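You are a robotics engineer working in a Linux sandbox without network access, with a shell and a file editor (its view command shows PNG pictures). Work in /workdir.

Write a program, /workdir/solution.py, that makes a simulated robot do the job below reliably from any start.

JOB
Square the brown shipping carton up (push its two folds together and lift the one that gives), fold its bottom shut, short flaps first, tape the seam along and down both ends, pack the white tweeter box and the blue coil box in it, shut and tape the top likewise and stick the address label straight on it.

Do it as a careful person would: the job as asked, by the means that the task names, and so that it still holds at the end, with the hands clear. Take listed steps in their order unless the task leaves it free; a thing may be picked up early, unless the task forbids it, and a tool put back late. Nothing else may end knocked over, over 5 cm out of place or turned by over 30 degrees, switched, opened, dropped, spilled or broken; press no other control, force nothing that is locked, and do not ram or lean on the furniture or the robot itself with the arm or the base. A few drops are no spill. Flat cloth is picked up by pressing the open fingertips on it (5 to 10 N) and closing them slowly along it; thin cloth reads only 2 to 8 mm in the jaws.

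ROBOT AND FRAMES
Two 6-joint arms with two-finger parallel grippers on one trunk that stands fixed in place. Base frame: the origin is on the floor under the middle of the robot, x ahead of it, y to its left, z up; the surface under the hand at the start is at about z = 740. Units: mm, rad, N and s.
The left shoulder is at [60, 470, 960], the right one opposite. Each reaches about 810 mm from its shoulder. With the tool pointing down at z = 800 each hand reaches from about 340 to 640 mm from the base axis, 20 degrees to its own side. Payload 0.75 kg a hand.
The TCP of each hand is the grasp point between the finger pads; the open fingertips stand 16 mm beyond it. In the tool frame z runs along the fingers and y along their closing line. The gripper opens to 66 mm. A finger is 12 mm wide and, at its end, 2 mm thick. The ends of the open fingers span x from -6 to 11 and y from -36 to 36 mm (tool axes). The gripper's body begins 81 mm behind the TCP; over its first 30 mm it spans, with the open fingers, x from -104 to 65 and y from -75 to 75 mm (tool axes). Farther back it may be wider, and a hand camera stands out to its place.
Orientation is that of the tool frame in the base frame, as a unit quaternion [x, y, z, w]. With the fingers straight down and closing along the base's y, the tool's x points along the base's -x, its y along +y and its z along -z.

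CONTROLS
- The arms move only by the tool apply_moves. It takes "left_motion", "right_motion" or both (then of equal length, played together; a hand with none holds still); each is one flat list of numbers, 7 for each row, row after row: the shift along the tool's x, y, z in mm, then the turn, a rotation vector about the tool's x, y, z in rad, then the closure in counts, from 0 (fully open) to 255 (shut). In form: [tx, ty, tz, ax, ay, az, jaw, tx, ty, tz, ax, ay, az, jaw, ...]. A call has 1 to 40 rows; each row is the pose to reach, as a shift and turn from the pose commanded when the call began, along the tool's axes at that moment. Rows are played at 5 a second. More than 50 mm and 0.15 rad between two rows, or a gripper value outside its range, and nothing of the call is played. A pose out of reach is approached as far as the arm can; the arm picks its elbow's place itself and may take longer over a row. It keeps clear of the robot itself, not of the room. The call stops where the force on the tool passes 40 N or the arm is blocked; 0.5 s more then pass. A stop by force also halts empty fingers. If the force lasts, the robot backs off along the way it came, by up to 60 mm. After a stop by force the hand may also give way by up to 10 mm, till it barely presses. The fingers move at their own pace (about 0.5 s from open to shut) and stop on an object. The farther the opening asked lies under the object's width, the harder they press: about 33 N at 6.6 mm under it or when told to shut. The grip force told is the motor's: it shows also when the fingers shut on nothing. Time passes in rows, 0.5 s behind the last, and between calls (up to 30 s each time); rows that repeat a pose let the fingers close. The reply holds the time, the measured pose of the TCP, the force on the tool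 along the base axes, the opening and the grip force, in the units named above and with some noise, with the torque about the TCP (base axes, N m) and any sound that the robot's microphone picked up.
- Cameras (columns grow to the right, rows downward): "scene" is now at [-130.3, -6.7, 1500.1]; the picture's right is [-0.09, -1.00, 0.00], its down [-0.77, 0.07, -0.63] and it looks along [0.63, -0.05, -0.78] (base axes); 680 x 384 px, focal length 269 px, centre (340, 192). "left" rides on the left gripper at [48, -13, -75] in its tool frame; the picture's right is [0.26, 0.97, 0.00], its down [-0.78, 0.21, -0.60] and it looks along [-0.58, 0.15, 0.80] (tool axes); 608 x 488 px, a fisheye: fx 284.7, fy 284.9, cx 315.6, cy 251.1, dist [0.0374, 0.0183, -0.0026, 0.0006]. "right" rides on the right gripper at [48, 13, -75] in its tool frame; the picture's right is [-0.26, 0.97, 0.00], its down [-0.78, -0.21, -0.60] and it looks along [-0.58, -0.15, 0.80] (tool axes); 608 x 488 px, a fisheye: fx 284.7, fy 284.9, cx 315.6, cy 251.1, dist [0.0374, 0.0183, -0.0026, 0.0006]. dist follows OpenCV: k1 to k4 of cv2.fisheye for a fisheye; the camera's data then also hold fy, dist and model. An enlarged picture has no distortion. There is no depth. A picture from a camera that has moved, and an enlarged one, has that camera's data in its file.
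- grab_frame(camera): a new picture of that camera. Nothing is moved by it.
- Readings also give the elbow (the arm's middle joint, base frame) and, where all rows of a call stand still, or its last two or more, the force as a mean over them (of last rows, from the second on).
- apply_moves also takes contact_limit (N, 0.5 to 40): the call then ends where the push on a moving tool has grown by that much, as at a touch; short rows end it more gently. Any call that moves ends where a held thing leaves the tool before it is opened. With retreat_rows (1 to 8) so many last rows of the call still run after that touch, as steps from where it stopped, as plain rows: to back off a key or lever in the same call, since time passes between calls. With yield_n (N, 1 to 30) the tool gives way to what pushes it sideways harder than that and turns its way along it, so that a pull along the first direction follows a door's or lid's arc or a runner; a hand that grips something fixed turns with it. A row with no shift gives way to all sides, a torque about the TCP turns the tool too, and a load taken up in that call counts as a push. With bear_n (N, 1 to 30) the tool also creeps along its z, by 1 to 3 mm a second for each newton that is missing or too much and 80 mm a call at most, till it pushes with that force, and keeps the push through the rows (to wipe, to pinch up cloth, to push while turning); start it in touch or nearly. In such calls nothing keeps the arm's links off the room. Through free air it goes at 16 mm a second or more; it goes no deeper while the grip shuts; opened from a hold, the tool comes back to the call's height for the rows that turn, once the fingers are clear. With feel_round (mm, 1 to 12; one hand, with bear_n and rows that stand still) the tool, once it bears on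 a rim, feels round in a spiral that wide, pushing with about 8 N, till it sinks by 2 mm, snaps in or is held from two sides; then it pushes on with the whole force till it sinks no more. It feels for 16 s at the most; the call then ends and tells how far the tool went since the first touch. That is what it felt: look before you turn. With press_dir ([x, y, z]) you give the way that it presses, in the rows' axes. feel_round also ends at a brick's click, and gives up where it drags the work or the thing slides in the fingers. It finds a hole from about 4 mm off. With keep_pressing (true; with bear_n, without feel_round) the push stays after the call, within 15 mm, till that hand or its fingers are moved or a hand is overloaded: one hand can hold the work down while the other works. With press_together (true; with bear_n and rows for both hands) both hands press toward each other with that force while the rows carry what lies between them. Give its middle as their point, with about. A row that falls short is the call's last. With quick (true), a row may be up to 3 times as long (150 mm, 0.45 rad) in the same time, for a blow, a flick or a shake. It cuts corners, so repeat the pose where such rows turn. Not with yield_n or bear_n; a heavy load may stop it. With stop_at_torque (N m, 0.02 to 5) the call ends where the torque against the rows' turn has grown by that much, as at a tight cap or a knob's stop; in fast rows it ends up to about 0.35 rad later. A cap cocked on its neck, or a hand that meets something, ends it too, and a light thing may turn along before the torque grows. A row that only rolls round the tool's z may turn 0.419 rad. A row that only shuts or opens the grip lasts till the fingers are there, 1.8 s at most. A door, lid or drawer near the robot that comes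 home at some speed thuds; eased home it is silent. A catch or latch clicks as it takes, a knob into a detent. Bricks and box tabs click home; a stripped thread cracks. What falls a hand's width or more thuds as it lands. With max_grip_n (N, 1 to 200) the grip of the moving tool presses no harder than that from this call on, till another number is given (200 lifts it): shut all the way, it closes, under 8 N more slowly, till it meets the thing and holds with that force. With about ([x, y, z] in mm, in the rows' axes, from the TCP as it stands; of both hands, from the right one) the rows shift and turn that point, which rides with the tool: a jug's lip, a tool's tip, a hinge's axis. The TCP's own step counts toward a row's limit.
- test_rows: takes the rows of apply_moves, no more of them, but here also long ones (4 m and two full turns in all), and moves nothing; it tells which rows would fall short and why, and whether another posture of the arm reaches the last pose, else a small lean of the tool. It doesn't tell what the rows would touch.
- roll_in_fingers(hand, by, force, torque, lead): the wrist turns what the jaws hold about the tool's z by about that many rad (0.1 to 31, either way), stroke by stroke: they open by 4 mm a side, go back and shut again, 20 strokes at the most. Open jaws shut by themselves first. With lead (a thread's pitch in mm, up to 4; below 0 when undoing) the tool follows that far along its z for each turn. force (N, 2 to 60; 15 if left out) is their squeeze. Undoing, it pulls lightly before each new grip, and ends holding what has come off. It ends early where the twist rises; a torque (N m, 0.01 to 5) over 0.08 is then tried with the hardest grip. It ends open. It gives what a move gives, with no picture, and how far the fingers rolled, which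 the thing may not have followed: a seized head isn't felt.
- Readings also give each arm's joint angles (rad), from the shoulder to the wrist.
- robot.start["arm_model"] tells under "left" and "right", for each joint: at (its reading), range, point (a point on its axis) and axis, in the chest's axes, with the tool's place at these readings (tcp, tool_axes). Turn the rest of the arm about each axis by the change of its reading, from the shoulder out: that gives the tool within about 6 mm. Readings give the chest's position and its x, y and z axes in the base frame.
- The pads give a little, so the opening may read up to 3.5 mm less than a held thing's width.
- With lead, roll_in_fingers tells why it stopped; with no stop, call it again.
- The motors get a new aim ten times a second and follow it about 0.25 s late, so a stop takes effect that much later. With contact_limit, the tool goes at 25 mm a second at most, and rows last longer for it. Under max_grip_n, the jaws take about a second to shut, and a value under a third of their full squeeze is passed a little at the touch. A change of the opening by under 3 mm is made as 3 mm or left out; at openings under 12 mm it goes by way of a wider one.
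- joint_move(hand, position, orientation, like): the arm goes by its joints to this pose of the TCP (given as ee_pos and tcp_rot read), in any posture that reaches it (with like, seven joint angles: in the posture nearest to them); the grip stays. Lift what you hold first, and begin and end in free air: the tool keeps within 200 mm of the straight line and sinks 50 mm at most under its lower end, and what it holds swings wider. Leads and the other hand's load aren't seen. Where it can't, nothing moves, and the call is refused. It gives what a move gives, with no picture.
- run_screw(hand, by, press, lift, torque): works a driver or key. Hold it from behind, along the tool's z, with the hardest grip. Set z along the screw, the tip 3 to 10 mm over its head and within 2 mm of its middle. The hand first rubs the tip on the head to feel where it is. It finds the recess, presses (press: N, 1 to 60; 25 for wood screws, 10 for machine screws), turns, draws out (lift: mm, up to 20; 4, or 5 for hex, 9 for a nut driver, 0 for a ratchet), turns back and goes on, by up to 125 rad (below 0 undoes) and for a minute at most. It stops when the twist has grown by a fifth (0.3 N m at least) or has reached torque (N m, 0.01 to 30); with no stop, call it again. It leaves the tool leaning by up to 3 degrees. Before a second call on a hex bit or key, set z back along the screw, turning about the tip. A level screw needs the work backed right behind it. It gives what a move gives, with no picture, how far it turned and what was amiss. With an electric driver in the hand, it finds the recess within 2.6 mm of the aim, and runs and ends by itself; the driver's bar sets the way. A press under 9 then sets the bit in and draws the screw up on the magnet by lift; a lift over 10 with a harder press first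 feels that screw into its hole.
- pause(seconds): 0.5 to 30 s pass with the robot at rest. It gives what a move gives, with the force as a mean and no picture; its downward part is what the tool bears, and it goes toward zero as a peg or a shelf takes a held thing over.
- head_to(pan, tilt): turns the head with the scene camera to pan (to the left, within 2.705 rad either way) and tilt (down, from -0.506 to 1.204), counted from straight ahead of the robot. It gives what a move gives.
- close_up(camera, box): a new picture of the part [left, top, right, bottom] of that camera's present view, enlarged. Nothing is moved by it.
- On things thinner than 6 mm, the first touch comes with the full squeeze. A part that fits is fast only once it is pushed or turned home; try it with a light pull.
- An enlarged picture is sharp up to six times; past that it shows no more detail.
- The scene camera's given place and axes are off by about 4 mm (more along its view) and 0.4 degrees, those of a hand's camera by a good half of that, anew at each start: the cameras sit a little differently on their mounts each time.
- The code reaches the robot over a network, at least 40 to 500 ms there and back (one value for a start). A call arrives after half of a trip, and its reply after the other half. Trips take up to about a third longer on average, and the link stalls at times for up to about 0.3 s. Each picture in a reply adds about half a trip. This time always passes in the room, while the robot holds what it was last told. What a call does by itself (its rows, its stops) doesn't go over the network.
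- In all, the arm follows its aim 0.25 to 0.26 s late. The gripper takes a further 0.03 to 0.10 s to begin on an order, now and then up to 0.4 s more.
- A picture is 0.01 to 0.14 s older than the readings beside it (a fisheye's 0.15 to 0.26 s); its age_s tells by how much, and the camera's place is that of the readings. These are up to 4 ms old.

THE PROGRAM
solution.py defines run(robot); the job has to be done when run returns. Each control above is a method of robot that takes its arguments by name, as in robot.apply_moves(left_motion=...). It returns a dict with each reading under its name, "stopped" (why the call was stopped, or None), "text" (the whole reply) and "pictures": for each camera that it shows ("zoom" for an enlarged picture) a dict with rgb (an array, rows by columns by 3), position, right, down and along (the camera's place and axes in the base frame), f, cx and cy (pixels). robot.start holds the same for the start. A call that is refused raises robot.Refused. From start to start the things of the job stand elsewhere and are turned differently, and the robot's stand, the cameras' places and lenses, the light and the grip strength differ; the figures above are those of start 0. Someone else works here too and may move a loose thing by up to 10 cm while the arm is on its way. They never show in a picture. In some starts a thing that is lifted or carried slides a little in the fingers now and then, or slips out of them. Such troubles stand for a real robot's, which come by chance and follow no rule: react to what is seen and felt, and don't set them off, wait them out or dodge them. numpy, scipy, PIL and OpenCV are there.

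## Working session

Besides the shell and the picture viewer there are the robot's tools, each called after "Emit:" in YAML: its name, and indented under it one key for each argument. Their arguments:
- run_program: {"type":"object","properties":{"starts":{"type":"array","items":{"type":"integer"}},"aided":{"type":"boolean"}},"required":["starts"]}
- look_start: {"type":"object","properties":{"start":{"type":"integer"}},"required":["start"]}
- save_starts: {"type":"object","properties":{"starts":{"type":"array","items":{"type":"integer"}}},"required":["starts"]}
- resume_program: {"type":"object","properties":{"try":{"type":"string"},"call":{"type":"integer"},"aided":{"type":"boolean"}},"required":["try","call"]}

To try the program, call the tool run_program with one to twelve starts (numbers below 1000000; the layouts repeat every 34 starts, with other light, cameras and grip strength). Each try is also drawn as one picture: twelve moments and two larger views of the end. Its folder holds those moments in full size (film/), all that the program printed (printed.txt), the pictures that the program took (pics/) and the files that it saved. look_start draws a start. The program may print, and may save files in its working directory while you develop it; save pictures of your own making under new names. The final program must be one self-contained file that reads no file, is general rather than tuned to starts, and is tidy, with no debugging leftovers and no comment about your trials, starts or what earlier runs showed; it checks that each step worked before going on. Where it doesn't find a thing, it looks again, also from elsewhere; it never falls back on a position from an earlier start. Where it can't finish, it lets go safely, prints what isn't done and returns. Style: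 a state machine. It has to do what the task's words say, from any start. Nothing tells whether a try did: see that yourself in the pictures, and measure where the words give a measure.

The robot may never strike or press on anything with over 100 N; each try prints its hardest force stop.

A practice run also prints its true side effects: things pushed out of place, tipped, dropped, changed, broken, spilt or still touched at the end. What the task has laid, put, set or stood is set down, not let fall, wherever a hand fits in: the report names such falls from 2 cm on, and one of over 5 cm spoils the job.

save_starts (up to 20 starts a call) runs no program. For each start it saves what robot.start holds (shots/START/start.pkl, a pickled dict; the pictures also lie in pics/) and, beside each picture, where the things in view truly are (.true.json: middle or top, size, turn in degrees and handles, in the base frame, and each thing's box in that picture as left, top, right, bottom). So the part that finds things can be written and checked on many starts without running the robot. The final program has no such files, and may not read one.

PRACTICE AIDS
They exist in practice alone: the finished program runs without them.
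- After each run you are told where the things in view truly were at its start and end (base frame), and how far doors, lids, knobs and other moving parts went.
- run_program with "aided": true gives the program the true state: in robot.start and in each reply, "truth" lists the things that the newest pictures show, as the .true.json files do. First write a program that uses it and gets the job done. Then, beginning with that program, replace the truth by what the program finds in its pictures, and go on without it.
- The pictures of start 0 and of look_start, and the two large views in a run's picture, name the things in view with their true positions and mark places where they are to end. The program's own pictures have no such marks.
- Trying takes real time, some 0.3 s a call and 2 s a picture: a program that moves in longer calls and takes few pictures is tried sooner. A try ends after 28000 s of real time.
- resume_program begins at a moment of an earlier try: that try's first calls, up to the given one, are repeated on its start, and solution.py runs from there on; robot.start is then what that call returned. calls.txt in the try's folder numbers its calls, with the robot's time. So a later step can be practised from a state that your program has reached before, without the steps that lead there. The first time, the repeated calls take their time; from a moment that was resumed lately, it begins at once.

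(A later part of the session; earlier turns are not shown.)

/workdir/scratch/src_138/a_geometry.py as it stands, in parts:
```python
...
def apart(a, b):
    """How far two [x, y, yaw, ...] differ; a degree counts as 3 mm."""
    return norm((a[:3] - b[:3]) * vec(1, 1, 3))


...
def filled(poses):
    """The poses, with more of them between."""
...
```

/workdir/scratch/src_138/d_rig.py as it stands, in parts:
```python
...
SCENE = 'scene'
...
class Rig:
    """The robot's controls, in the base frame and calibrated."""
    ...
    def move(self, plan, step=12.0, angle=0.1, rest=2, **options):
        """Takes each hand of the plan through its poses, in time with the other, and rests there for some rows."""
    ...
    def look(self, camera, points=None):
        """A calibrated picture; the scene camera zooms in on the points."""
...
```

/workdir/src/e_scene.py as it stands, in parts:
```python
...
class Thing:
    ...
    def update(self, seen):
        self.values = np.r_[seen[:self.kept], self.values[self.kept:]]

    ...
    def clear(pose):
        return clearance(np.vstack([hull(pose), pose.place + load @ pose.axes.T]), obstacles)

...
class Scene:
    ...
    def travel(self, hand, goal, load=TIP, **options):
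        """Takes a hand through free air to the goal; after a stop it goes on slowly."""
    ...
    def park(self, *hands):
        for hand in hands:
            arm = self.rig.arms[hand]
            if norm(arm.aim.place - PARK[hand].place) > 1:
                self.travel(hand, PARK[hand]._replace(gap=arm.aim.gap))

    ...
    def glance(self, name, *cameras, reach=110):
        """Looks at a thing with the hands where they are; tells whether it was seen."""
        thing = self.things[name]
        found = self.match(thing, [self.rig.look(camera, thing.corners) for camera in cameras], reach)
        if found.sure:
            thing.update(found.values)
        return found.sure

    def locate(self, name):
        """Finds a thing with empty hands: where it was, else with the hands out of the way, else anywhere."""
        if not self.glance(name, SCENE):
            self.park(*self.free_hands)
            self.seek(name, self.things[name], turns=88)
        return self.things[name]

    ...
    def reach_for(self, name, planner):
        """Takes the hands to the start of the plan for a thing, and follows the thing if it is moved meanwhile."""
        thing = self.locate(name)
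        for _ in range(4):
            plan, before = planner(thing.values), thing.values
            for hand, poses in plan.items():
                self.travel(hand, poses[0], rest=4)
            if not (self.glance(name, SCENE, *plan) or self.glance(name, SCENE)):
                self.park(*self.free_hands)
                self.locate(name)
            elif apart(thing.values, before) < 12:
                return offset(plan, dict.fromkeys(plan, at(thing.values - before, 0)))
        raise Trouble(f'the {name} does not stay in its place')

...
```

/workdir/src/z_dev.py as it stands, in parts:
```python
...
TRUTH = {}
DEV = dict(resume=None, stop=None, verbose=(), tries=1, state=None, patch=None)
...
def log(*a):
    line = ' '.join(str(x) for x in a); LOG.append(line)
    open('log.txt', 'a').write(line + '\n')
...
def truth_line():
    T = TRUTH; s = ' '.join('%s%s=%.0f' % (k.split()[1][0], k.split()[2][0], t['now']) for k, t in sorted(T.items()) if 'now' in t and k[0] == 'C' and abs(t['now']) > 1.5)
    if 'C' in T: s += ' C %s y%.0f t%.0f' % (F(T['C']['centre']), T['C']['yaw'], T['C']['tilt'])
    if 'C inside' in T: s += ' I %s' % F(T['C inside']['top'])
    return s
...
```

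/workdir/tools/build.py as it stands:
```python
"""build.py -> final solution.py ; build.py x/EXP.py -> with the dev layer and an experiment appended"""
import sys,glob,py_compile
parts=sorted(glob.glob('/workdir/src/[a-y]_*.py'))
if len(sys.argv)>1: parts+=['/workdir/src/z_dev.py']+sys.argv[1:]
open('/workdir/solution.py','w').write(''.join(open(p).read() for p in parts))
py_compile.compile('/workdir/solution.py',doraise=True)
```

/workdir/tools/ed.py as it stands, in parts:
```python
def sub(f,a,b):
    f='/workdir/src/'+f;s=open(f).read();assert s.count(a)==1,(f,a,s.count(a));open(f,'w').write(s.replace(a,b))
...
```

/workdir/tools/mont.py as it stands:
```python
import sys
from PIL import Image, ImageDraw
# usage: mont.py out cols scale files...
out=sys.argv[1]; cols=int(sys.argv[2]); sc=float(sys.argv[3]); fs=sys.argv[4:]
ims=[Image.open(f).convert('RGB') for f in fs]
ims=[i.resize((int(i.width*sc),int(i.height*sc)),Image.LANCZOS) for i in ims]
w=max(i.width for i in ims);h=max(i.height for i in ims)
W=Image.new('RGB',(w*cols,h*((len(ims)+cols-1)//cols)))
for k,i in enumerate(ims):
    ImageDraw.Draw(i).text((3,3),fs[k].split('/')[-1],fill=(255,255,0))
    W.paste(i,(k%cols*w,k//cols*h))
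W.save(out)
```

```bash
cd /workdir; sed -n 100,175p runs/139_start208/log.txt | cut -c1-220; ls runs/139_start208/film
```

```text
  m 194 l 315,-186,750 lag -2,-1,1 g0 F-10,23,8 r 326,-543,757 lag 2,-1,-0 g66 F3,-2,6
  m 195 l 316,-186,749 lag -1,-0,-0 g0 F-11,27,7 r 324,-542,756 lag -1,0,-1 g66 F9,-6,-8
  adv 198 9.0 l 317,-188,745 lag 0,-2,5 F-4,10,7
  adv 206 11.719423212591543 r 323,-541,748 lag -2,1,2 F-8,2,20
  m 207 r 321,-539,752 lag -3,3,-5 g66 F8,-4,-11
  m 208 r 326,-541,756 lag 2,1,-1 g66 F-1,1,-10
  m 209 r 324,-541,756 lag -0,1,-0 g66 F11,-5,-8
  adv 221 36.0 r 329,-521,759 lag 4,-14,2 F12,-26,-7
  m 222 r 329,-516,788 lag 4,-16,4 g66 F10,-25,-3
  m 223 r 327,-503,823 lag 2,-9,2 g66 F-2,-8,-8
STATE raise_fold 223 t=416
  m 224 r 326,-389,902 lag 0,-4,1 g66 F1,-2,-6
  see 225 carton 331,-297,-91,84 1.00/95 bw=96 lw=84 rw=84 C 331,-297,744 y-91 t1 I 287,-296,821
STATE overbend 225 t=0
  adv 229 6.1001586652843045 r 326,-388,900 lag 1,-3,5 F0,-4,23
  m 230 l 317,-174,747 lag 1,1,-1 g0 F6,-14,-9
  m 231 l 241,231,1024 lag 1,1,-0 g0 F7,-11,2
  m 232 r 328,-318,891 lag 2,1,4 g66 F-9,-3,10
  m 233 r 329,-276,868 lag 1,-0,1 g66 F-11,-10,3
  adv 240 14 r 332,-274,859 lag 4,1,7 F1,1,19
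  m 244 r 326,-371,973 lag -1,1,2 g66 F2,1,-10
  see 245 carton 312,-320,-101,95 0.98/98 bw=86 lw=94 rw=94 C 315,-319,742 y-101 t0 I 271,-311,818
STATE stand_up 245 t=0
  see 246 carton 312,-327,-101,97 0.96/71 bw=86 lw=94 rw=94 C 315,-319,742 y-101 t0 I 271,-311,818
  m 247 r 179,-290,965 lag -3,2,2 g66 F-3,12,-2
  see 249 carton 312,-324,-101,96 0.87/131 bw=86 lw=94 rw=94 C 315,-319,742 y-101 t0 I 271,-311,818
  m 250 r 174,-287,893 lag -0,2,-0 g66 F-1,3,7
  m 251 r 172,-286,891 lag -2,2,-3 g66 F-3,13,-5
  m 252 r 173,-286,892 lag -1,2,-1 g66 F-5,10,-5
  m 253 r 173,-289,892 lag -0,-1,-1 g66 F-3,7,-8
  m 254 r 227,-299,894 lag -0,-1,1 g66 F-2,13,-5
  m 255 r 224,-296,919 lag 0,2,4 g3 F4,2,-13
  m 256 r 401,-274,1019 lag -0,-8,25 g3 F9,-1,19
  adv 260 12.235379822068303 r 405,-281,1009 lag 3,-14,27 F-4,-14,33
  m 261 r 402,-270,984 lag 1,-3,3 g30 F3,0,7
  m 262 r 401,-269,1064 lag -0,-2,7 g30 F-16,-7,-11
  m 263 r 300,-743,1042 lag -0,-3,-2 g30 F11,-12,6
  see 264 carton 214,-221,-89,0,-5,0,4,92 0.32/49 bb=-16 bw=94 fb=-12 ft=2 lw=86 rw=86 C 201,-220,815 y-89 t37 I 212,-220,904
STATE find_carton 266 t=592
  m 267 l 239,231,1017 lag -1,1,-7 g0 F-7,11,-4
  m 268 r 298,-741,1049 lag -2,-1,5 g30 F-8,9,-5
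  see 270 carton 214,-230,-132,-5,-1,0,-2,89 0.29/40 lw=86 rw=86 C 202,-220,815 y-90 t37 I 212,-220,903
  see 271 carton 264,-270,-48,93 0.40/58 lw=86 C 202,-220,815 y-90 t37 I 212,-220,903
  see 272 carton 246,-234,-70,89,90,-3,3,90 0.28/46 lw=86 C 202,-220,815 y-90 t37 I 212,-220,903
  see 273 carton 269,-225,-90,90,90,53,53,90 0.47/51 lw=86 C 202,-220,815 y-90 t37 I 212,-220,903
  see 274 carton 195,-223,-115,-4,-1,0,-0,89 0.32/37 lw=86 C 202,-220,815 y-90 t37 I 212,-220,903
  see 275 carton 264,-270,-47,93 0.39/58 lw=86 C 202,-220,815 y-90 t37 I 212,-220,903
  see 276 carton 242,-232,-73,90,90,0,3,90 0.31/49 lw=86 C 202,-220,815 y-90 t37 I 212,-220,903
  see 277 carton 269,-225,-90,90,90,53,53,90 0.46/50 lw=86 C 202,-220,815 y-90 t37 I 212,-220,903
  m 279 r 391,-393,1049 lag 0,4,-0 g66 F11,0,4
  m 281 r 302,-738,1047 lag 1,2,3 g66 F-8,9,-7
  see 282 carton 365,-103,-104,-2,1,0,0,90 0.12/17 bb=-16 bw=94 fb=-11 ft=2 lw=86 rw=86 C 202,-220,815 y-90 t37 I 212,-220,903
  see 282 carton 367,-103,-106,0,0,0,0,90 0.00/0 
  see 283 carton 239,-225,-90,90 0.41/58 lw=86 rw=86 C 202,-220,815 y-90 t37 I 212,-220,903
  see 283 carton 261,-213,-95,90 0.37/38 
  see 284 carton 440,-69,-171,90,90,-0,0,90 0.13/27 lw=86 rw=86 C 202,-220,815 y-90 t37 I 212,-220,903
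  see 284 carton 415,-73,-132,90,90,0,-5,90 0.10/7 
  see 285 carton 230,-303,-27,90,90,53,53,90 0.38/46 lw=86 rw=86 C 202,-220,815 y-90 t37 I 212,-220,903
  see 285 carton 257,-277,-43,90,90,53,53,90 0.12/17 
  see 286 carton 294,-69,-141,-1,-1,-3,-2,90 0.07/12 lw=86 rw=86 C 202,-220,815 y-90 t37 I 212,-220,903
  see 286 carton 266,-68,-113,0,0,0,0,91 0.20/8 
  see 287 carton 372,141,-91,82 0.00/0 lw=86 rw=86 C 202,-220,815 y-90 t37 I 212,-220,903
  see 287 carton 368,132,-82,90 0.00/0 
  see 288 carton 281,52,-102,90,90,0,0,90 0.21/18 lw=86 rw=86 C 202,-220,815 y-90 t37 I 212,-220,903
  see 288 carton 278,50,-98,90,90,0,0,90 0.00/0 
  see 289 carton 330,51,-90,90,90,53,53,90 0.22/14 lw=86 rw=86 C 202,-220,815 y-90 t37 I 212,-220,903
  see 289 carton 353,56,-66,90,90,53,53,90 0.00/0 
  m 290 l 315,-51,999 lag -2,-1,-11 g66 F-5,10,0
  m 292 l 239,228,1019 lag -1,-2,-5 g66 F7,-12,3
  see 293 carton 272,-224,-89,0,-2,0,0,88 0.23/31 bb=-16 bw=94 fb=-11 ft=2 lw=86 rw=86 C 202,-220,815 y-90 t36 I 212,-220,903
  see 293 carton 285,-229,-103,0,-1,0,-3,86 0.13/19 
  see 294 carton 263,-270,-49,92 0.42/61 lw=86 rw=86 C 202,-220,815 y-90 t36 I 212,-220,903
  see 294 carton 280,-237,-31,90 0.28/45 
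  see 295 carton 301,-237,-49,90,90,0,3,90 0.26/50 lw=86 rw=86 C 202,-220,815 y-90 t36 I 212,-220,903
  see 295 carton 324,-231,-68,90,90,-0,3,90 0.08/11 
  see 296 carton 269,-225,-90,90,90,53,53,90 0.46/49 lw=86 rw=86 C 202,-220,815 y-90 t36 I 212,-220,903
00_0s.png
01_19s.png
02_56s.png
03_118s.png
04_196s.png
05_326s.png
06_478s.png
07_653s.png
08_766s.png
09_877s.png
10_973s.png
11_1097s.png
```

```bash
cd /workdir; python3 tools/mont.py scratch/m.png 2 0.8 runs/139_start208/film/06_478s.png runs/139_start208/film/07_653s.png runs/139_start208/film/00_0s.png runs/139_start208/film/05_326s.png; cat src/c_things.py
```

```text
# ---------------------------------------------------------------- the things of the job
# Each model turns [x, y, yaw, ...] into solids.

LENGTH, WIDTH, WALL, FLAP, CARD = 220.0, 150.0, 101.0, 74.0, 3.5
LONG_HINGE, SHORT_HINGE = 52.0, 48.0            # from the middle of the walls
SPRUNG = 53.0                                   # the angle that a folded long flap springs back to
FLAT_LENGTH, FLAT_WIDTH = 370.0, 252.5
BOXES = {'white': (56.0, 75.0, 48.0), 'blue': (50.0, 85.0, 40.0)}
TRAY, TRAY_FLOOR = (190.0, 140.0, 13.0), TABLE + 5
LABEL, FEEDER_TOP = (115.0, 76.5), TABLE + 75
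HANDLE = vec(-234.5, 33.5, 0)                   # in the gun's axes: from the roller, x along the handle
GUN_RESTS = [(0, 0), (180, 0), (-90, -20.6), (-90, 49.4)]       # roll and pitch: on either side, or upright on the tape


def placed(values, z, parts):
    axes = turn(Z, values[2])
    return [Solid(at(values, z) + axes @ vec(*offset), axes, shape, colour) for offset, shape, colour in parts]


def flat_carton(values):
    """About its middle; the yaw points from the short top panel to the long one."""
    return placed(values, TABLE, [((-75, 0, 1.75), block(218, FLAT_WIDTH, CARD), 'card'),
                                  ((75, 0, 10.5), block(219, FLAT_WIDTH, CARD), 'card'),
                                  ((0.5, 0, 5.5), block(FLAT_LENGTH - 1, 245, 5), 'card')])


def tube(middle, axes, shear, upper, lower):
    """The opened carton: x runs along the long walls, z along the tube. The flaps at its two ends are folded
    inward by the angles in `upper` and `lower`, in the order -x, +x, -y, +y."""
    across = heading(shear)
    solids = []
    for k, (offset, along, length, hinge) in enumerate([
            (-X * LENGTH / 2, -across, WIDTH, SHORT_HINGE), (X * LENGTH / 2, across, WIDTH, SHORT_HINGE),
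            (-across * WIDTH / 2, X, LENGTH, LONG_HINGE), (across * WIDTH / 2, -X, LENGTH, LONG_HINGE)]):
        out = np.cross(along, Z)
        wall = np.stack([along, -out, Z], 1)
        solids.append(Solid(middle + axes @ (offset + out * CARD / 2), axes @ wall, block(length + 3, CARD, WALL), 'card'))
        for end, angle in ((1, upper[k]), (-1, lower[k])):
            flap = wall @ turn(X, -end * angle)
            place = offset + Z * end * hinge + flap @ vec(0, -CARD / 2, end * FLAP / 2)
            solids.append(Solid(middle + axes @ place, axes @ flap, block(length - 4, CARD, FLAP), 'card'))
    return solids


def lying_carton(values, shut=False):
    """About the long wall that it lies on: [x, y, yaw, shear]. Its far end may be shut."""
    middle = Frame(values)(WIDTH / 2 * cos(values[3]), 0, CARD + WIDTH / 2 * sin(values[3]))
    return tube(middle, turn(Z, values[2]) @ turn(X, 90), values[3], [0] * 4, [90 * shut] * 4)


def wall_middle(on_flaps):
    return TABLE + LONG_HINGE + (FLAP if on_flaps else 0.3)


def standing_carton(values, on_flaps):
    """On its top flaps or on its shut bottom: [x, y, yaw, four upper flap angles, shear]. Folded flaps keep it square."""
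    shear = values[7] if on_flaps and values[3] < 45 else 90
    return tube(at(values, wall_middle(on_flaps)), turn(Z, values[2]), shear, values[3:7], [90 * (not on_flaps)] * 4)


def shut_carton(values):
    return standing_carton([*values, 90, 90, 90, 90], False)


def tray(values):
    rim = tuple((x * (TRAY[0] / 2 - 13) + 13 * cos(a + b), y * (TRAY[1] / 2 - 13) + 13 * sin(a + b))
                for a, x, y in ((0, 1, 1), (90, -1, 1), (180, -1, -1), (270, 1, -1)) for b in (0, 45, 90))
    return placed(values, TABLE, [((0, 0, 8), prism(rim, 5), 'orange')])


def box(name, values, floor=TRAY_FLOOR):
    width, length, height = BOXES[name]
    top = (0, block(width, length, 1)) if name == 'white' else (12.3, block(43, 45, 1))
    return placed(values, floor, [((0, 0, height / 2 - 0.5), block(width, length, height - 1), name),
                                  ((0, top[0], height - 0.5), top[1], 'bright')])


def feeder(values):
    """About the label's middle; the yaw points from the label's free end into the feeder."""
    return placed(values, TABLE, [((30, 0, 36), block(108, 118, 72), 'dark'),
                                  ((0, 0, FEEDER_TOP - TABLE), block(*LABEL, 0.5), 'bright')])


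def label(middle, axes):
    return [Solid(middle, axes, block(*LABEL, 0.5), 'white')]


def stuck_label(values):
    return label(at(values, wall_middle(False) + LONG_HINGE + CARD), turn(Z, values[2]))


def gun(roller, axes):
    """The tape gun about its roller; z points to the side that is up as it lies."""
    plate = prism(((6, 2), (-75, 72), (-180, 72), (-180, 18), (-5, -6)), 3)
    parts = [((-105.5, 59, 1.5), drum(53.7, 47), 'orange'), (HANDLE + X * 3, block(124, 21, 31), 'red'),
             ((0, 0, -27.5), plate, None), ((0, 0, 0), drum(12, 52), None), ((-105.5, 59, 27), block(14, 14, 4), None)]
    return [Solid(roller + axes @ vec(*offset), axes, shape, colour) for offset, shape, colour in parts]


def resting_gun(values):
    """About the middle of its handle: [x, y, yaw], and after a fall also its roll and pitch."""
    roll, pitch = values[3:] if len(values) > 3 else (0, 0)
    axes = turn(Z, values[2]) @ turn(Y, pitch) @ turn(X, roll)
    lowest = min(corners(solid)[:, 2].min() for solid in gun(-axes @ HANDLE, axes) if solid.colour != 'red')
    return gun(at(values, TABLE - lowest) - axes @ HANDLE, axes)
```

View /workdir/scratch/m.png

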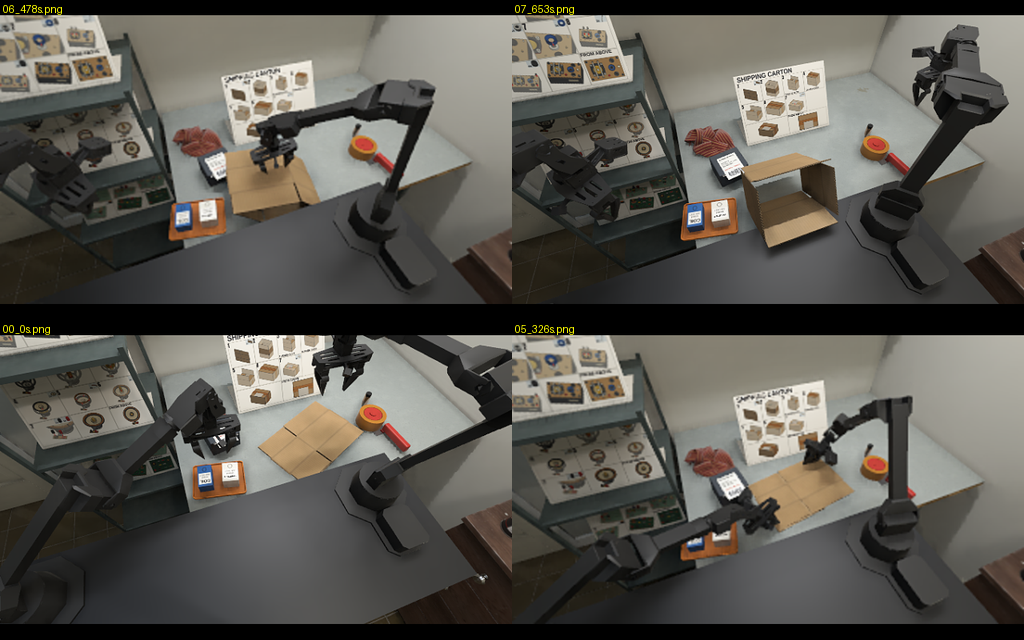

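```bash
cd /workdir; grep -n "STATE pack" -A42 runs/139_start283/log.txt | sed -n 1,60p | cut -c1-170; echo; grep -n "STATE take_label" -A30 runs/139_start276/log.txt | sed -n 1,40p | cut -c1-170
```

```text
294:STATE pack2 490 t=0
295-  see 491 carton 344,-292,-90,3,1,-0,-7,90 0.99/137 lw=90 C 263,-290,792 y90 t90 I 340,-289,748
296-  see 492 tray 378,78,11 0.89/49 
297-  see 493 white 425,87,9 0.78/32 
298-  see 494 blue 338,70,-167 0.96/48 
299-  see 495 tray 378,78,11 0.78/47 
300-  m 496 l 361,145,828 lag -3,-3,-2 g26 F1,-2,5
301-  see 498 tray 381,78,11 0.90/69 
302-  m 499 l 365,145,763 lag -2,-3,-2 g26 F1,-2,6
303-  m 500 l 366,146,763 lag -1,-2,-2 g26 F6,-7,-7
304-  m 501 l 365,148,762 lag -2,0,-3 g26 F10,-10,-7
305-  m 502 l 366,149,763 lag -1,1,-2 g26 F6,-5,-7
306-  m 503 l 366,147,754 lag -2,-1,2 g26 F3,-1,4
307-  m 504 l 365,146,745 lag -2,-2,1 g26 F0,0,6
308-  m 505 l 365,145,745 lag -3,-3,1 g6 F-0,-1,7
309-  m 506 l 351,117,746 lag 2,4,2 g6 F-8,15,5
310-  m 507 l 347,112,747 lag -2,-1,3 g18 F-8,9,4
311-  m 508 l 348,113,832 lag -1,0,2 g18 F-0,2,-10
312-  m 509 l 242,230,1022 lag 2,0,-2 g18 F8,-10,3
313-  see 510 tray 366,51,12 0.95/52 
314-  see 511 white 413,64,13 0.86/36 
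315-  see 512 blue 324,44,-167 0.98/49 
316-  see 513 white 413,64,13 0.83/35 
317:STATE pack2 515 t=1181
318-  see 516 carton 344,-292,-90,2,1,-0,-7,90 0.98/132 lw=90 C 263,-290,792 y90 t90 I 340,-289,748
319-  see 517 tray 368,51,12 0.93/50 
320-  see 518 white 413,64,13 0.83/35 
321-  see 519 blue 324,44,-167 0.98/49 
322-  see 520 tray 367,51,12 0.95/52 
323-  m 521 l 345,124,821 lag -6,3,-9 g26 F-8,9,2
324-  see 523 tray 369,51,13 0.96/65 
325-  m 524 l 347,124,758 lag -7,3,-7 g26 F1,-2,6
326-  m 525 l 349,123,760 lag -5,2,-5 g26 F-6,5,-5
327-  m 526 l 351,124,760 lag -2,3,-5 g26 F-3,1,-9
328-  m 527 l 354,120,763 lag 0,0,-2 g26 F1,-0,-8
329-  m 528 l 354,122,749 lag 0,1,-3 g26 F-6,6,5
330-  m 529 l 354,121,745 lag 0,0,-2 g26 F-4,4,6
331-  m 530 l 354,119,746 lag 0,-2,-2 g6 F-3,2,6
332-  m 531 l 336,115,746 lag 0,-1,-2 g6 F14,-11,-8
333-  m 532 l 332,115,745 lag -3,-1,-2 g18 F7,-8,-8
334-  m 533 l 332,112,828 lag -3,-4,-2 g18 F-2,2,-9
335-  m 534 l 240,231,1020 lag -0,0,-4 g18 F2,-2,-6
336-  see 535 tray 351,49,13 0.98/47 
337-  see 536 white 395,62,14 0.86/32 
338-  see 537 blue 306,41,-166 0.96/48 
339-  see 538 white 395,62,14 0.86/32 
340-  m 540 r 391,63,843 lag -4,2,-5 g66 F-18,-24,-0
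341-  see 542 white 394,62,14 0.40/28 
342-  see 543 white 400,63,15 0.28/8 
343-  m 545 r 298,-736,1052 lag -2,4,8 g66 F11,-10,4
344-  see 546 white 395,62,14 0.86/32 
345-  m 548 r 396,62,842 lag 1,0,-6 g66 F-19,-24,0
346-  see 550 white 394,62,15 0.38/27 
347-  see 551 white 423,66,8 0.30/8 
348-  m 553 r 297,-736,1052 lag -3,4,8 g66 F11,-10,5
349-  see 554 white 395,62,14 0.86/32 
350-  m 556 r 399,61,844 lag 4,-1,-4 g66 F-19,-23,-1
351-  see 558 white 394,62,15 0.45/32 
352-  see 559 white 421,66,9 0.27/8 
353-  m 561 r 298,-736,1050 lag -2,4,6 g66 F9,-10,5

736:STATE take_label2 1173 t=0
737-  m 1174 l 239,228,1027 lag -1,-2,3 g60 F8,-12,4
738-  m 1175 r 296,-739,1047 lag -4,1,3 g66 F-8,10,-6
739-  see 1176 label  457,-97,10 1.00/39 
740-  see 1177 carton 314,-204,-85 0.92/146 lt=90 lw=90 C 395,-200,792 y-85 t90 I 319,-207,748
741-  see 1178 tray 295,29,80 0.87/48 
742-  see 1179 carton 314,-204,-85 0.91/145 lt=90 lw=90 C 395,-200,792 y-85 t90 I 319,-207,748
743-  m 1180 l 301,-67,935 lag -0,0,-0 g0 F-7,15,-1
744-  m 1182 r 329,-339,933 lag 2,1,-2 g0 F12,0,-1
745-  see 1185 carton 314,-205,-85 0.97/300 bb=90 bt=90 bw=90 fb=90 ft=90 lb=90 lt=90 lw=90 rt=90 rw=90 C 395,-200,792 y-85 t90 I 319,-207,748
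746-  m 1186 l 302,-76,823 lag -0,2,-2 g0 F2,-5,7 r 329,-335,822 lag 3,-3,-3 g0 F3,-2,7
747-  m 1187 l 302,-76,823 lag -1,1,-2 g0 F-8,16,3 r 326,-334,821 lag -0,-2,-4 g0 F11,-0,-8
748-  m 1188 l 303,-77,824 lag 0,1,-1 g0 F2,-1,-7 r 326,-333,823 lag -0,-1,-2 g0 F9,1,-9
749-  m 1189 l 302,-77,824 lag -0,0,-1 g0 F3,-5,-7 r 326,-333,825 lag 0,-1,0 g0 F10,1,-9
750-  m 1190 l 304,-91,824 lag -0,0,-1 g0 F-8,19,2
751-  adv 1197 21.0 r 327,-319,824 lag 3,-8,-1 F-3,-13,1 l 305,-91,823 lag 1,0,-2 F-6,14,5
752-  m 1198 l 256,-158,822 lag 1,1,-3 g0 F9,-27,-5 r 384,-377,827 lag 2,-0,2 g0 F-13,2,2
753-  m 1199 l 249,-151,932 lag -2,1,-3 g0 F1,2,-9 r 386,-383,940 lag 0,1,5 g0 F-1,0,-9
754-  see 1200 carton 318,-264,-61 0.92/133 bb=90 bt=90 bw=90 fb=90 ft=90 lb=90 lt=90 lw=90 rt=90 rw=90 C 390,-229,792 y-61 t90 I 323,-267,748
755-  see 1201 label  457,-97,10 0.00/0 
756-  m 1202 l 239,229,1025 lag -0,-1,1 g0 F8,-12,3
757-  m 1203 r 296,-738,1049 lag -4,2,5 g0 F2,-1,-7
758-  see 1205 label  457,-97,10 1.00/46 
759-  m 1206 l 397,-105,902 lag 1,3,-3 g30 F-8,21,2
760-  see 1208 label  457,-97,10 0.00/0 
761-  see 1209 label  457,-97,10 0.00/0 
762-  m 1210 l 240,230,1026 lag -0,-0,2 g30 F9,-13,4
763-  see 1211 label  457,-97,10 1.00/46 
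764-  m 1212 l 396,-104,903 lag 0,3,-2 g30 F-7,22,1
765-  see 1214 label  457,-97,10 0.00/0 
766-  see 1215 label  457,-97,10 0.00/0 
--
783:STATE take_label2 1234 t=0
784-  see 1235 label  457,-97,10 1.00/46 
785-  see 1236 carton 320,-267,-61 0.91/157  C 390,-229,792 y-61 t90
786-  see 1237 tray 295,29,80 0.89/48 
787-  see 1238 carton 320,-267,-61 0.90/156  C 390,-229,792 y-61 t90
788-  m 1239 l 252,-146,932 lag 0,1,-3 g0 F-6,20,-1
789-  m 1240 r 388,-385,935 lag 0,1,0 g0 F2,-2,7
790-  see 1243 carton 318,-265,-61 0.92/239 bt=90 bw=90 ft=90 lt=90 lw=90 rt=90 rw=90 C 390,-229,792 y-61 t90
```

```bash
cd /workdir/tools; python3 - <<'E'
from ed import *
sub(E,"""        thing = self.locate(name)
        for _ in range(4):
            plan, before = planner(thing.values), thing.values
            for hand, poses in plan.items():
                self.travel(hand, poses[0], rest=4)
            if not (self.glance(name, SCENE, *plan) or self.glance(name, SCENE)):
                self.park(*self.free_hands)
                self.locate(name)
""","""        thing, hidden = self.locate(name), False
        for _ in range(4):
            plan, before = planner(thing.values), thing.values
            for hand, poses in plan.items():
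                self.travel(hand, poses[0], rest=4)
            if not (self.glance(name, SCENE, *plan) or self.glance(name, SCENE) or hidden):
                self.park(*self.free_hands)
                thing = self.locate(name)
                hidden = apart(thing.values, before) < 12       # it is in its place, so it was only hidden by the hands
""")
E
cd ..; cat src/z_dev.py | sed -n 1,157p
```

```text
# ---------------------------------------------------------------- development layer
import pickle, time, io, types, os
np.set_printoptions(precision=0, suppress=True, linewidth=200)
TRUTH = {}
DEV = dict(resume=None, stop=None, verbose=(), tries=1, state=None, patch=None)
G = globals(); lying_gun = resting_gun
def slim(p): return {**p, 'maps': {}}
def F(v): return ','.join('%.0f' % x for x in np.ravel(v))
LOG = []
def log(*a):
    line = ' '.join(str(x) for x in a); LOG.append(line)
    open('log.txt', 'a').write(line + '\n')
_call = Rig.call
def _counted(self, control, **kw):
    r = _call(self, control, **kw)
    self.calls = getattr(self, 'calls', 0) + 1
    if 'out of reach' in r.get('text', ''): log('  TEXT', self.calls, [l for l in r['text'].split('\n') if 'out of reach' in l])
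    self.last = {k: v for k, v in r.items() if k.endswith('force') or k == 'clock'}
    if r.get('truth'):
        for t in r['truth']: TRUTH[t['name'].replace('brown shipping carton', 'C').strip()] = t
    return r
Rig.call = _counted
class _P(pickle.Pickler):
    def persistent_id(s, o):
        if o is s.robot: return 'ROBOT'
        if isinstance(o, (type, types.FunctionType)) and G.get(getattr(o, '__name__', '')) is o: return o.__name__
class _U(pickle.Unpickler):
    def persistent_load(s, k): return s.robot if k == 'ROBOT' else G[k]
def save(job, name):
    if job.rig.view: job.rig.view = slim(job.rig.view)
    with open(name, 'wb') as f: p = _P(f); p.robot = job.rig.robot; p.dump(job)
def load(robot, name):
    with open(name, 'rb') as f: u = _U(f); u.robot = robot; return u.load()
def truth_line():
    T = TRUTH; s = ' '.join('%s%s=%.0f' % (k.split()[1][0], k.split()[2][0], t['now']) for k, t in sorted(T.items()) if 'now' in t and k[0] == 'C' and abs(t['now']) > 1.5)
    if 'C' in T: s += ' C %s y%.0f t%.0f' % (F(T['C']['centre']), T['C']['yaw'], T['C']['tilt'])
    if 'C inside' in T: s += ' I %s' % F(T['C inside']['top'])
    return s
_move = Rig.move
def peek(rig):
    TRUTH.clear(); c = JOB[0].things[CARTON]; rig.look(SCENE, c.corners + Z * 20); log('     T', rig.calls, truth_line())
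JOB = []
def _logged_move(self, plan, *a, **k):
    n = len(next(iter(plan.values())))
    if JOB[0].entering in DEV.get('trace', ()) and n > 1 and not a and type(self.robot).__name__ != 'Mock':
        for i in range(n): _logged_move(self, part(plan, i, i + 1), **k); peek(self)
        return
    try: _move(self, plan, *a, **k)
    except Trouble as e: log('  !', self.calls, str(e)[:110]); raise
    finally:
        if not getattr(self, 'quiet', 0):
            log('  m', self.calls, *['%s %s lag %s g%.0f F%s' % (h[0], F(self.arms[h].pose.place + self.arms[h].pose.axes @ TIP), F(self.arms[h].lag), self.arms[h].gap, F(self.last.get(h + '_ft_force', 0))) for h in plan])
Rig.move = _logged_move
_advance = Rig.advance
def _logged_advance(self, hand, *a, **k):
    self.quiet = 1
    try: r = _advance(self, hand, *a, **k)
    finally: self.quiet = 0
    log('  adv', self.calls, r, *['%s %s lag %s F%s' % (h[0], F(self.arms[h].pose.place + self.arms[h].pose.axes @ TIP), F(self.arms[h].lag), F(self.last.get(h + '_ft_force', 0))) for h in (hand, k.get('against')) if h])
    return r
Rig.advance = _logged_advance
_match = Scene.match
def _logged_match(self, thing, pictures, *a):
    f = _match(self, thing, pictures, *a); name = [k for k, t in self.things.items() if t is thing]
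    log('  see', self.rig.calls, name[0][:6] if name else '', F(f.values), '%.2f/%d' % (f.share, f.count), truth_line() if name == [CARTON] else ''); TRUTH.clear()
    save_fit(self, thing, pictures, f)
    return f
def save_fit(self, thing, pictures, f):
    with open('fit%d.pkl' % self.rig.calls, 'wb') as o:
        p = _P(o); p.robot = self.rig.robot; p.dump((thing, [{**slim(q), 'rgb': cv2.imencode('.png', q['rgb'])[1]} for q in pictures], self.in_front(thing), f))
Scene.match = _logged_match
_measure = Scene.measure
def _logged_measure(self, hand, held, solids_at):
    G['fit'] = (lambda *a, **k: FITS.append((a, _fit(*a, **k))) or FITS[-1][1])
    try: held = _measure(self, hand, held, solids_at); return held
    finally:
        G['fit'] = _fit; aim, h = self.rig.arms[hand].aim, held; A = aim.axes @ h.axes; r = aim.place + aim.axes @ h.place; (a, f) = FITS.pop()
        s = '  %s %d %.2f/%d in %s at %s lean %.0f side %.0f' % (solids_at.__name__, self.rig.calls, f.share, f.count, F(h.place), F(r), np.degrees(np.arccos(-A[2, 0])), np.degrees(np.arcsin(A[2, 2 if hand == RIGHT else 1])))
        g = TRUTH.get('red tape gun') if hand == RIGHT else None
        if g: s += ' err %s' % F(r + A @ vec(-141.5, 50.5, 0) - g['centre'])
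        if hand == LEFT: g = TRUTH.get('address label', {}); s += ' az %.1f T %s %s %s' % (wrap(azimuth(A[:, 1]), 180), g.get('centre'), g.get('yaw'), g.get('tilt'))
        log(s); solids, pics = a[0](f.values)
        with open('held%d.pkl' % self.rig.calls, 'wb') as o:
            p = _P(o); p.robot = self.rig.robot; p.dump((solids, [{**slim(q), 'rgb': cv2.imencode('.png', q['rgb'])[1]} for q in pics], a[3], f))
_fit, FITS = fit, []
Scene.measure = _logged_measure
class Halt(BaseException): pass
_let_go = Job.let_go
def _counted_let_go(self):
    import sys, traceback
    if not isinstance(sys.exc_info()[1], Trouble): print('BUG', traceback.format_exc()[-600:])
    _let_go(self); DEV['tries'] -= 1
    if DEV['tries'] <= 0: raise Halt
Job.let_go = _counted_let_go
def _wrap(name):
    f = getattr(Job, name)
    @functools.wraps(f)
    def state(self):
        self.entered = getattr(self, 'entered', 0) + 1
        key = '%s%s' % (name, '' if self.on_flaps else '2'); n = self.rig.calls = getattr(self.rig, 'calls', 0)
        self.entering = name; save(self, 'm%d.pkl' % n)
        log('STATE', key, n, 't=%.0f' % getattr(self.rig, 'last', {}).get('clock', 0)); print(key, n, end=' | ')
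        if DEV['stop'] and key in DEV['stop'] and self.entered > self.first: raise Halt
        return f(self)
    setattr(Job, name, state)
def states():
    import re
    return [k for k in 'survey make_room lay_out push_open take_fold raise_fold find_carton overbend stand_up fold_short fold_long hold_flaps take_gun tape check_tape lay_over pack take_label lay_label press_label tidy_up find_label find_gun topple_gun fetch_gun shove_gun'.split() + DEV.get('more', []) if hasattr(Job, k)]
def mock_up(robot):
    V, edges = pickle.load(open('/workdir/scratch/layouts.pkl', 'rb'))[robot.number]
    M = {CARTON: flat_carton, PARTS_TRAY: tray, 'white': functools.partial(box, 'white'), 'blue': functools.partial(box, 'blue'), TAPE_GUN: resting_gun, FEEDER: feeder}
    def survey(self): self.things.update({k: Thing(m, V[k]) for k, m in M.items()}); self.front, self.left, self.back = edges
    def soft(ok, what):
        if not ok and any(w in what for w in ('no room', 'reach', 'cannot follow', 'free way', 'come to its')): raise Trouble(what)
    Scene.survey = survey; Scene.calibrate = lambda s: None; Scene.glance = lambda s, *a, **k: True; G['check'] = soft
    def adv(self, hand, way, distance, *a, **k):
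        d = 22 if k.get('against') or k.get('level') else min(14, distance) if distance < 60 else 40
        self.shift(hand, way * d); return d
    Rig.advance = adv; Scene.measure = lambda s, hand, held, m: held; G['save'] = lambda *a: None
    for k, v in DEV.get('mock', {}).items(): setattr(Job, k, v)
_wrapped = []
def run(robot):
    open('log.txt', 'w')
    if not _wrapped: _wrapped.extend(_wrap(k) for k in states())
    if (type(robot).__name__ == 'Mock'): mock_up(robot)
    if DEV.get('marks') and not (type(robot).__name__ == 'Mock'):
        def miss(m):
            j = load(robot, '/workdir/runs/' + m + '.pkl')
            return sum(norm(j.arms[h].reading[0] - robot.start[h + '_ee_pos']) for h in HANDS)
        m = min(DEV['marks'], key=miss); DEV.update(resume=m, **DEV['marks'][m]); print(m, 'miss %.1f' % miss(m))
    if DEV['resume'] and not (type(robot).__name__ == 'Mock'):
        job = load(robot, '/workdir/runs/' + DEV['resume'] + '.pkl'); job.entered -= 1
        for arm in job.arms.values():
            arm.read(robot.start)
            if not hasattr(arm, 'play'): arm.play, arm.trim = vec((0.12, 1.1, 0.38, 0.1, 0.2, 0.18), (0, -0.5, -0.1, 0, -0.1, 0)), np.zeros((2, 6))
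        if not hasattr(job.rig, 'casts'): job.rig.casts = {c: colour_cast({'rgb': cv2.imread('/workdir/runs/%s/pics/000_%s.png' % (DEV['resume'].split('/')[0], c))[:, :, ::-1].copy()}) for c in (SCENE, *HANDS)}
        if not hasattr(job, 'stroked'):
            job.stroked, job.way_down = False, None
            for k, t in job.things.items():
                t.kept = 4 if getattr(t.model, 'func', 0) is lying_carton else 3
                if getattr(t.model, 'func', 0) is standing_carton: t.values, t.spread = np.delete(t.values, 3), np.delete(t.spread, 3)
                if t.model is shut_carton: t.values, t.spread = t.values[:3], t.spread[:3]
            if job.gun_home is None: job.gun_home = job.things[TAPE_GUN].values.copy()
            if job.held_gun: job.way_down = gun_plan(job.gun_home)[RIGHT][::-1]
        for t in job.things.values():
            if getattr(t.model, 'func', 0) is standing_carton and len(t.values) == 7: t.values, t.spread = np.r_[t.values, 90], np.r_[t.spread, 5]
        job.aside = getattr(job, 'aside', 0)
        state = getattr(job, DEV['state'] or job.entering)
    else: job = Job(robot); state = job.survey
    JOB[:] = [job]
    job.first = getattr(job, 'entered', 0) + 1
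    if DEV['patch']: DEV['patch'](job)
    try: job.run(state)
    except Halt: pass
    print('calls', job.rig.calls)
```

```bash
cd /workdir; cat > x/a.py <<'E'
def patch(job):
    def carry(self, hand, poses, **o):
        path = filled([self.arms[hand].aim, *poses])[1:]
        k = max(len(path) // 9, 1)
        for i in range(0, len(path), k):
            self.move({hand: path[i:i + k]}, 10, 0.07); TRUTH.clear(); self.look(SCENE, np.array([[120, -450, 740], [520, -120, 1050.]])); log('     T', self.calls, truth_line())
    Rig.carry = carry
DEV.update(resume='139_start208/m245', stop=['fold_short', 'find_carton'], patch=patch)
E
python3 tools/build.py x/a.py; grep -n "def filled" -A6 src/*.py
```

```text
src/a_geometry.py:204:def filled(poses):
src/a_geometry.py-205-    """The poses, with more of them between."""
src/a_geometry.py-206-    path = poses[:1]
src/a_geometry.py-207-    for a, b in zip(poses, poses[1:]):
src/a_geometry.py-208-        n = steps(a, b, 40, 0.2)
src/a_geometry.py-209-        path += [between(a, b, k / n) for k in range(1, n + 1)]
src/a_geometry.py-210-    return path
```

Emit:
resume_program:
  try: "139_start208"
  call: 245
  aided: true

```text
start 208: the program ran to its end; ended at 598 s after 35 calls; force stops 0; side effects: ship tray was pushed out of place; ship carton is still touched; picture: runs/140_start208/film.png
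truly, at the start (base frame, mm): brown shipping carton middle [342.0, -371.0, 742.0], turned -65.0 degrees; white tweeter box middle [304.0, -81.0, 769.0], turned 77.0 degrees; brown shipping carton inside top [301.0, -390.0, 818.0], turned -65.0 degrees; blue coil box middle [322.0, 7.0, 765.0], turned 81.0 degrees; address label middle [461.0, -99.0, 815.0], turned -80.0 degrees; orange parts tray middle [313.0, -37.0, 746.0], turned 79.0 degrees; label feeder middle [487.0, -94.0, 777.0], turned -80.0 degrees; brown shipping carton left wall middle [327.0, -340.0, 748.0], turned to 2.0 degrees (shut 90.0, open 0.0); brown shipping carton left bottom flap middle [250.0, -376.0, 748.0], turned to 0.0 degrees (shut 90.0, open 0.0); brown shipping carton front bottom flap middle [261.0, -409.0, 742.0], turned to 0.0 degrees (shut 90.0, open 0.0); brown shipping carton back wall middle [405.0, -507.0, 751.0], turned to 178.0 degrees (shut 90.0, open 0.0); brown shipping carton back bottom flap middle [325.0, -545.0, 751.0], turned to 0.0 degrees (shut 90.0, open 0.0); brown shipping carton left top flap middle [403.0, -304.0, 748.0], turned to 0.0 degrees (shut 90.0, open 0.0); brown shipping carton front top flap middle [422.0, -334.0, 742.0], turned to 0.0 degrees (shut 90.0, open 0.0); brown shipping carton back top flap middle [486.0, -469.0, 751.0], turned to 0.0 degrees (shut 90.0, open 0.0); red tape gun middle [345.0, -723.0, 769.0], turned 5.0 degrees
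truly, at the end (base frame, mm): brown shipping carton middle [199.0, -224.0, 817.0], turned -87.0 degrees; white tweeter box middle [301.0, -13.0, 769.0], turned 81.0 degrees; brown shipping carton inside top [208.0, -227.0, 905.0], turned -87.0 degrees; blue coil box middle [319.0, 71.0, 765.0], turned 80.0 degrees; address label middle [461.0, -98.0, 815.0], turned -80.0 degrees; red tape gun middle [345.0, -723.0, 769.0], turned 5.0 degrees; orange parts tray middle [310.0, 27.0, 746.0], turned 78.0 degrees; brown shipping carton left bottom flap middle [170.0, -124.0, 933.0], turned to 0.3 degrees (shut 90.0, open 0.0); brown shipping carton left wall middle [239.0, -119.0, 883.0], turned to 85.1 degrees (shut 90.0, open 0.0); brown shipping carton right bottom flap middle [181.0, -348.0, 924.0], turned to -0.1 degrees (shut 90.0, open 0.0); brown shipping carton right wall middle [250.0, -342.0, 875.0], turned to 85.1 degrees (shut 90.0, open 0.0); brown shipping carton left top flap middle [308.0, -115.0, 833.0], turned to 1.1 degrees (shut 90.0, open 0.0)
truly, parts that move: brown shipping carton left wall turns from 90 (shut) to 0 (open) degrees: 2 at the start, 2 to 135 on the way, 85.1 at the end; brown shipping carton left bottom flap turns from 90 (shut) to 0 (open) degrees: 0 at the start, 0 to 0.4 on the way, 0.3 at the end; brown shipping carton front bottom flap turns from 90 (shut) to 0 (open) degrees: 0 at the start, -23.2 to 3 on the way, -10.9 at the end; brown shipping carton back wall turns from 90 (shut) to 0 (open) degrees: 178 at the start, 45 to 178 on the way, 94.8 at the end; brown shipping carton back bottom flap turns from 90 (shut) to 0 (open) degrees: 0 at the start, -41.2 to 0 on the way, -18.4 at the end; brown shipping carton left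 top flap turns from 90 (shut) to 0 (open) degrees: 0 at the start, 0 to 13.7 on the way, 1.1 at the end; brown shipping carton front top flap turns from 90 (shut) to 0 (open) degrees: 0 at the start, 0 to 1.8 on the way, 1.8 at the end; brown shipping carton back top flap turns from 90 (shut) to 0 (open) degrees: 0 at the start, -4.4 to 0.5 on the way, -1.1 at the end
stand_up 245 | stand_up: the carton does not stand
calls 280
```

```bash
cd /workdir; grep -E " T |  m " runs/140_start208/log.txt | cut -c1-150 | sed -n 8,40p; ls runs/140_start208/pics | tail -20 | tr '\n' ' '; python3 tools/mont.py scratch/m.png 3 0.6 $(ls runs/140_start208/pics/*zoom*.png | tail -11 | head -9)
```

```text
     T 256 bb=-34 bw=88 fb=-4 lw=92 rw=92 C 311,-301,762 y-99 t7 I 276,-296,843
  m 257 r 256,-291,978 lag -4,0,-0 g3 F-1,2,-16
     T 258 bb=-41 bw=84 fb=-23 lw=96 rw=96 C 312,-303,784 y-100 t10 I 281,-301,867
  m 259 r 276,-288,1014 lag -2,1,4 g3 F-4,-8,-8
     T 260 bb=-16 bw=90 fb=-11 lw=90 rw=90 C 246,-275,828 y-96 t40 I 261,-278,915
  m 261 r 308,-282,1019 lag -1,1,5 g3 F-8,-8,-8
     T 262 bb=-16 bw=90 fb=-11 lw=90 rw=90 C 245,-269,841 y-95 t50 I 276,-272,924
  m 263 r 339,-278,1024 lag -0,-0,5 g3 F-10,-8,-8
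     T 264 bb=-17 bw=90 fb=-11 lw=90 rw=90 C 247,-265,859 y-93 t60 I 291,-268,936
  m 265 r 370,-274,1028 lag 0,-1,5 g3 F-13,-7,-9
     T 266 bb=-18 bw=90 fb=-11 lw=90 rw=90 C 254,-261,880 y-91 t68 I 309,-264,950
  m 267 r 401,-269,1033 lag -0,-2,4 g3 F-15,-7,-10
     T 268 bb=-19 bw=90 fb=-11 lw=90 rw=90 C 262,-258,906 y-90 t77 I 327,-260,967
  m 269 r 401,-274,1016 lag -0,-7,22 g3 F10,1,18
     T 270 bb=-17 bw=89 fb=-11 lt=14 lw=91 rw=91 C 265,-254,889 y-89 t77 I 330,-262,950
  m 275 r 402,-270,986 lag 1,-3,4 g30 F1,0,7
  m 276 r 400,-269,1064 lag -1,-2,7 g30 F-15,-8,-11
  m 277 r 299,-742,1043 lag -2,-2,-1 g30 F11,-13,6
289_right.json 289_right.png 296_zoom.json 296_zoom.png 299_zoom.json 299_zoom.png 301_zoom.json 301_zoom.png 303_zoom.json 303_zoom.png 305_zoom.json 305_zoom.png 307_zoom.json 307_zoom.png 309_zoom.json 309_zoom.png 311_zoom.json 311_zoom.png 319_zoom.json 319_zoom.png 
```

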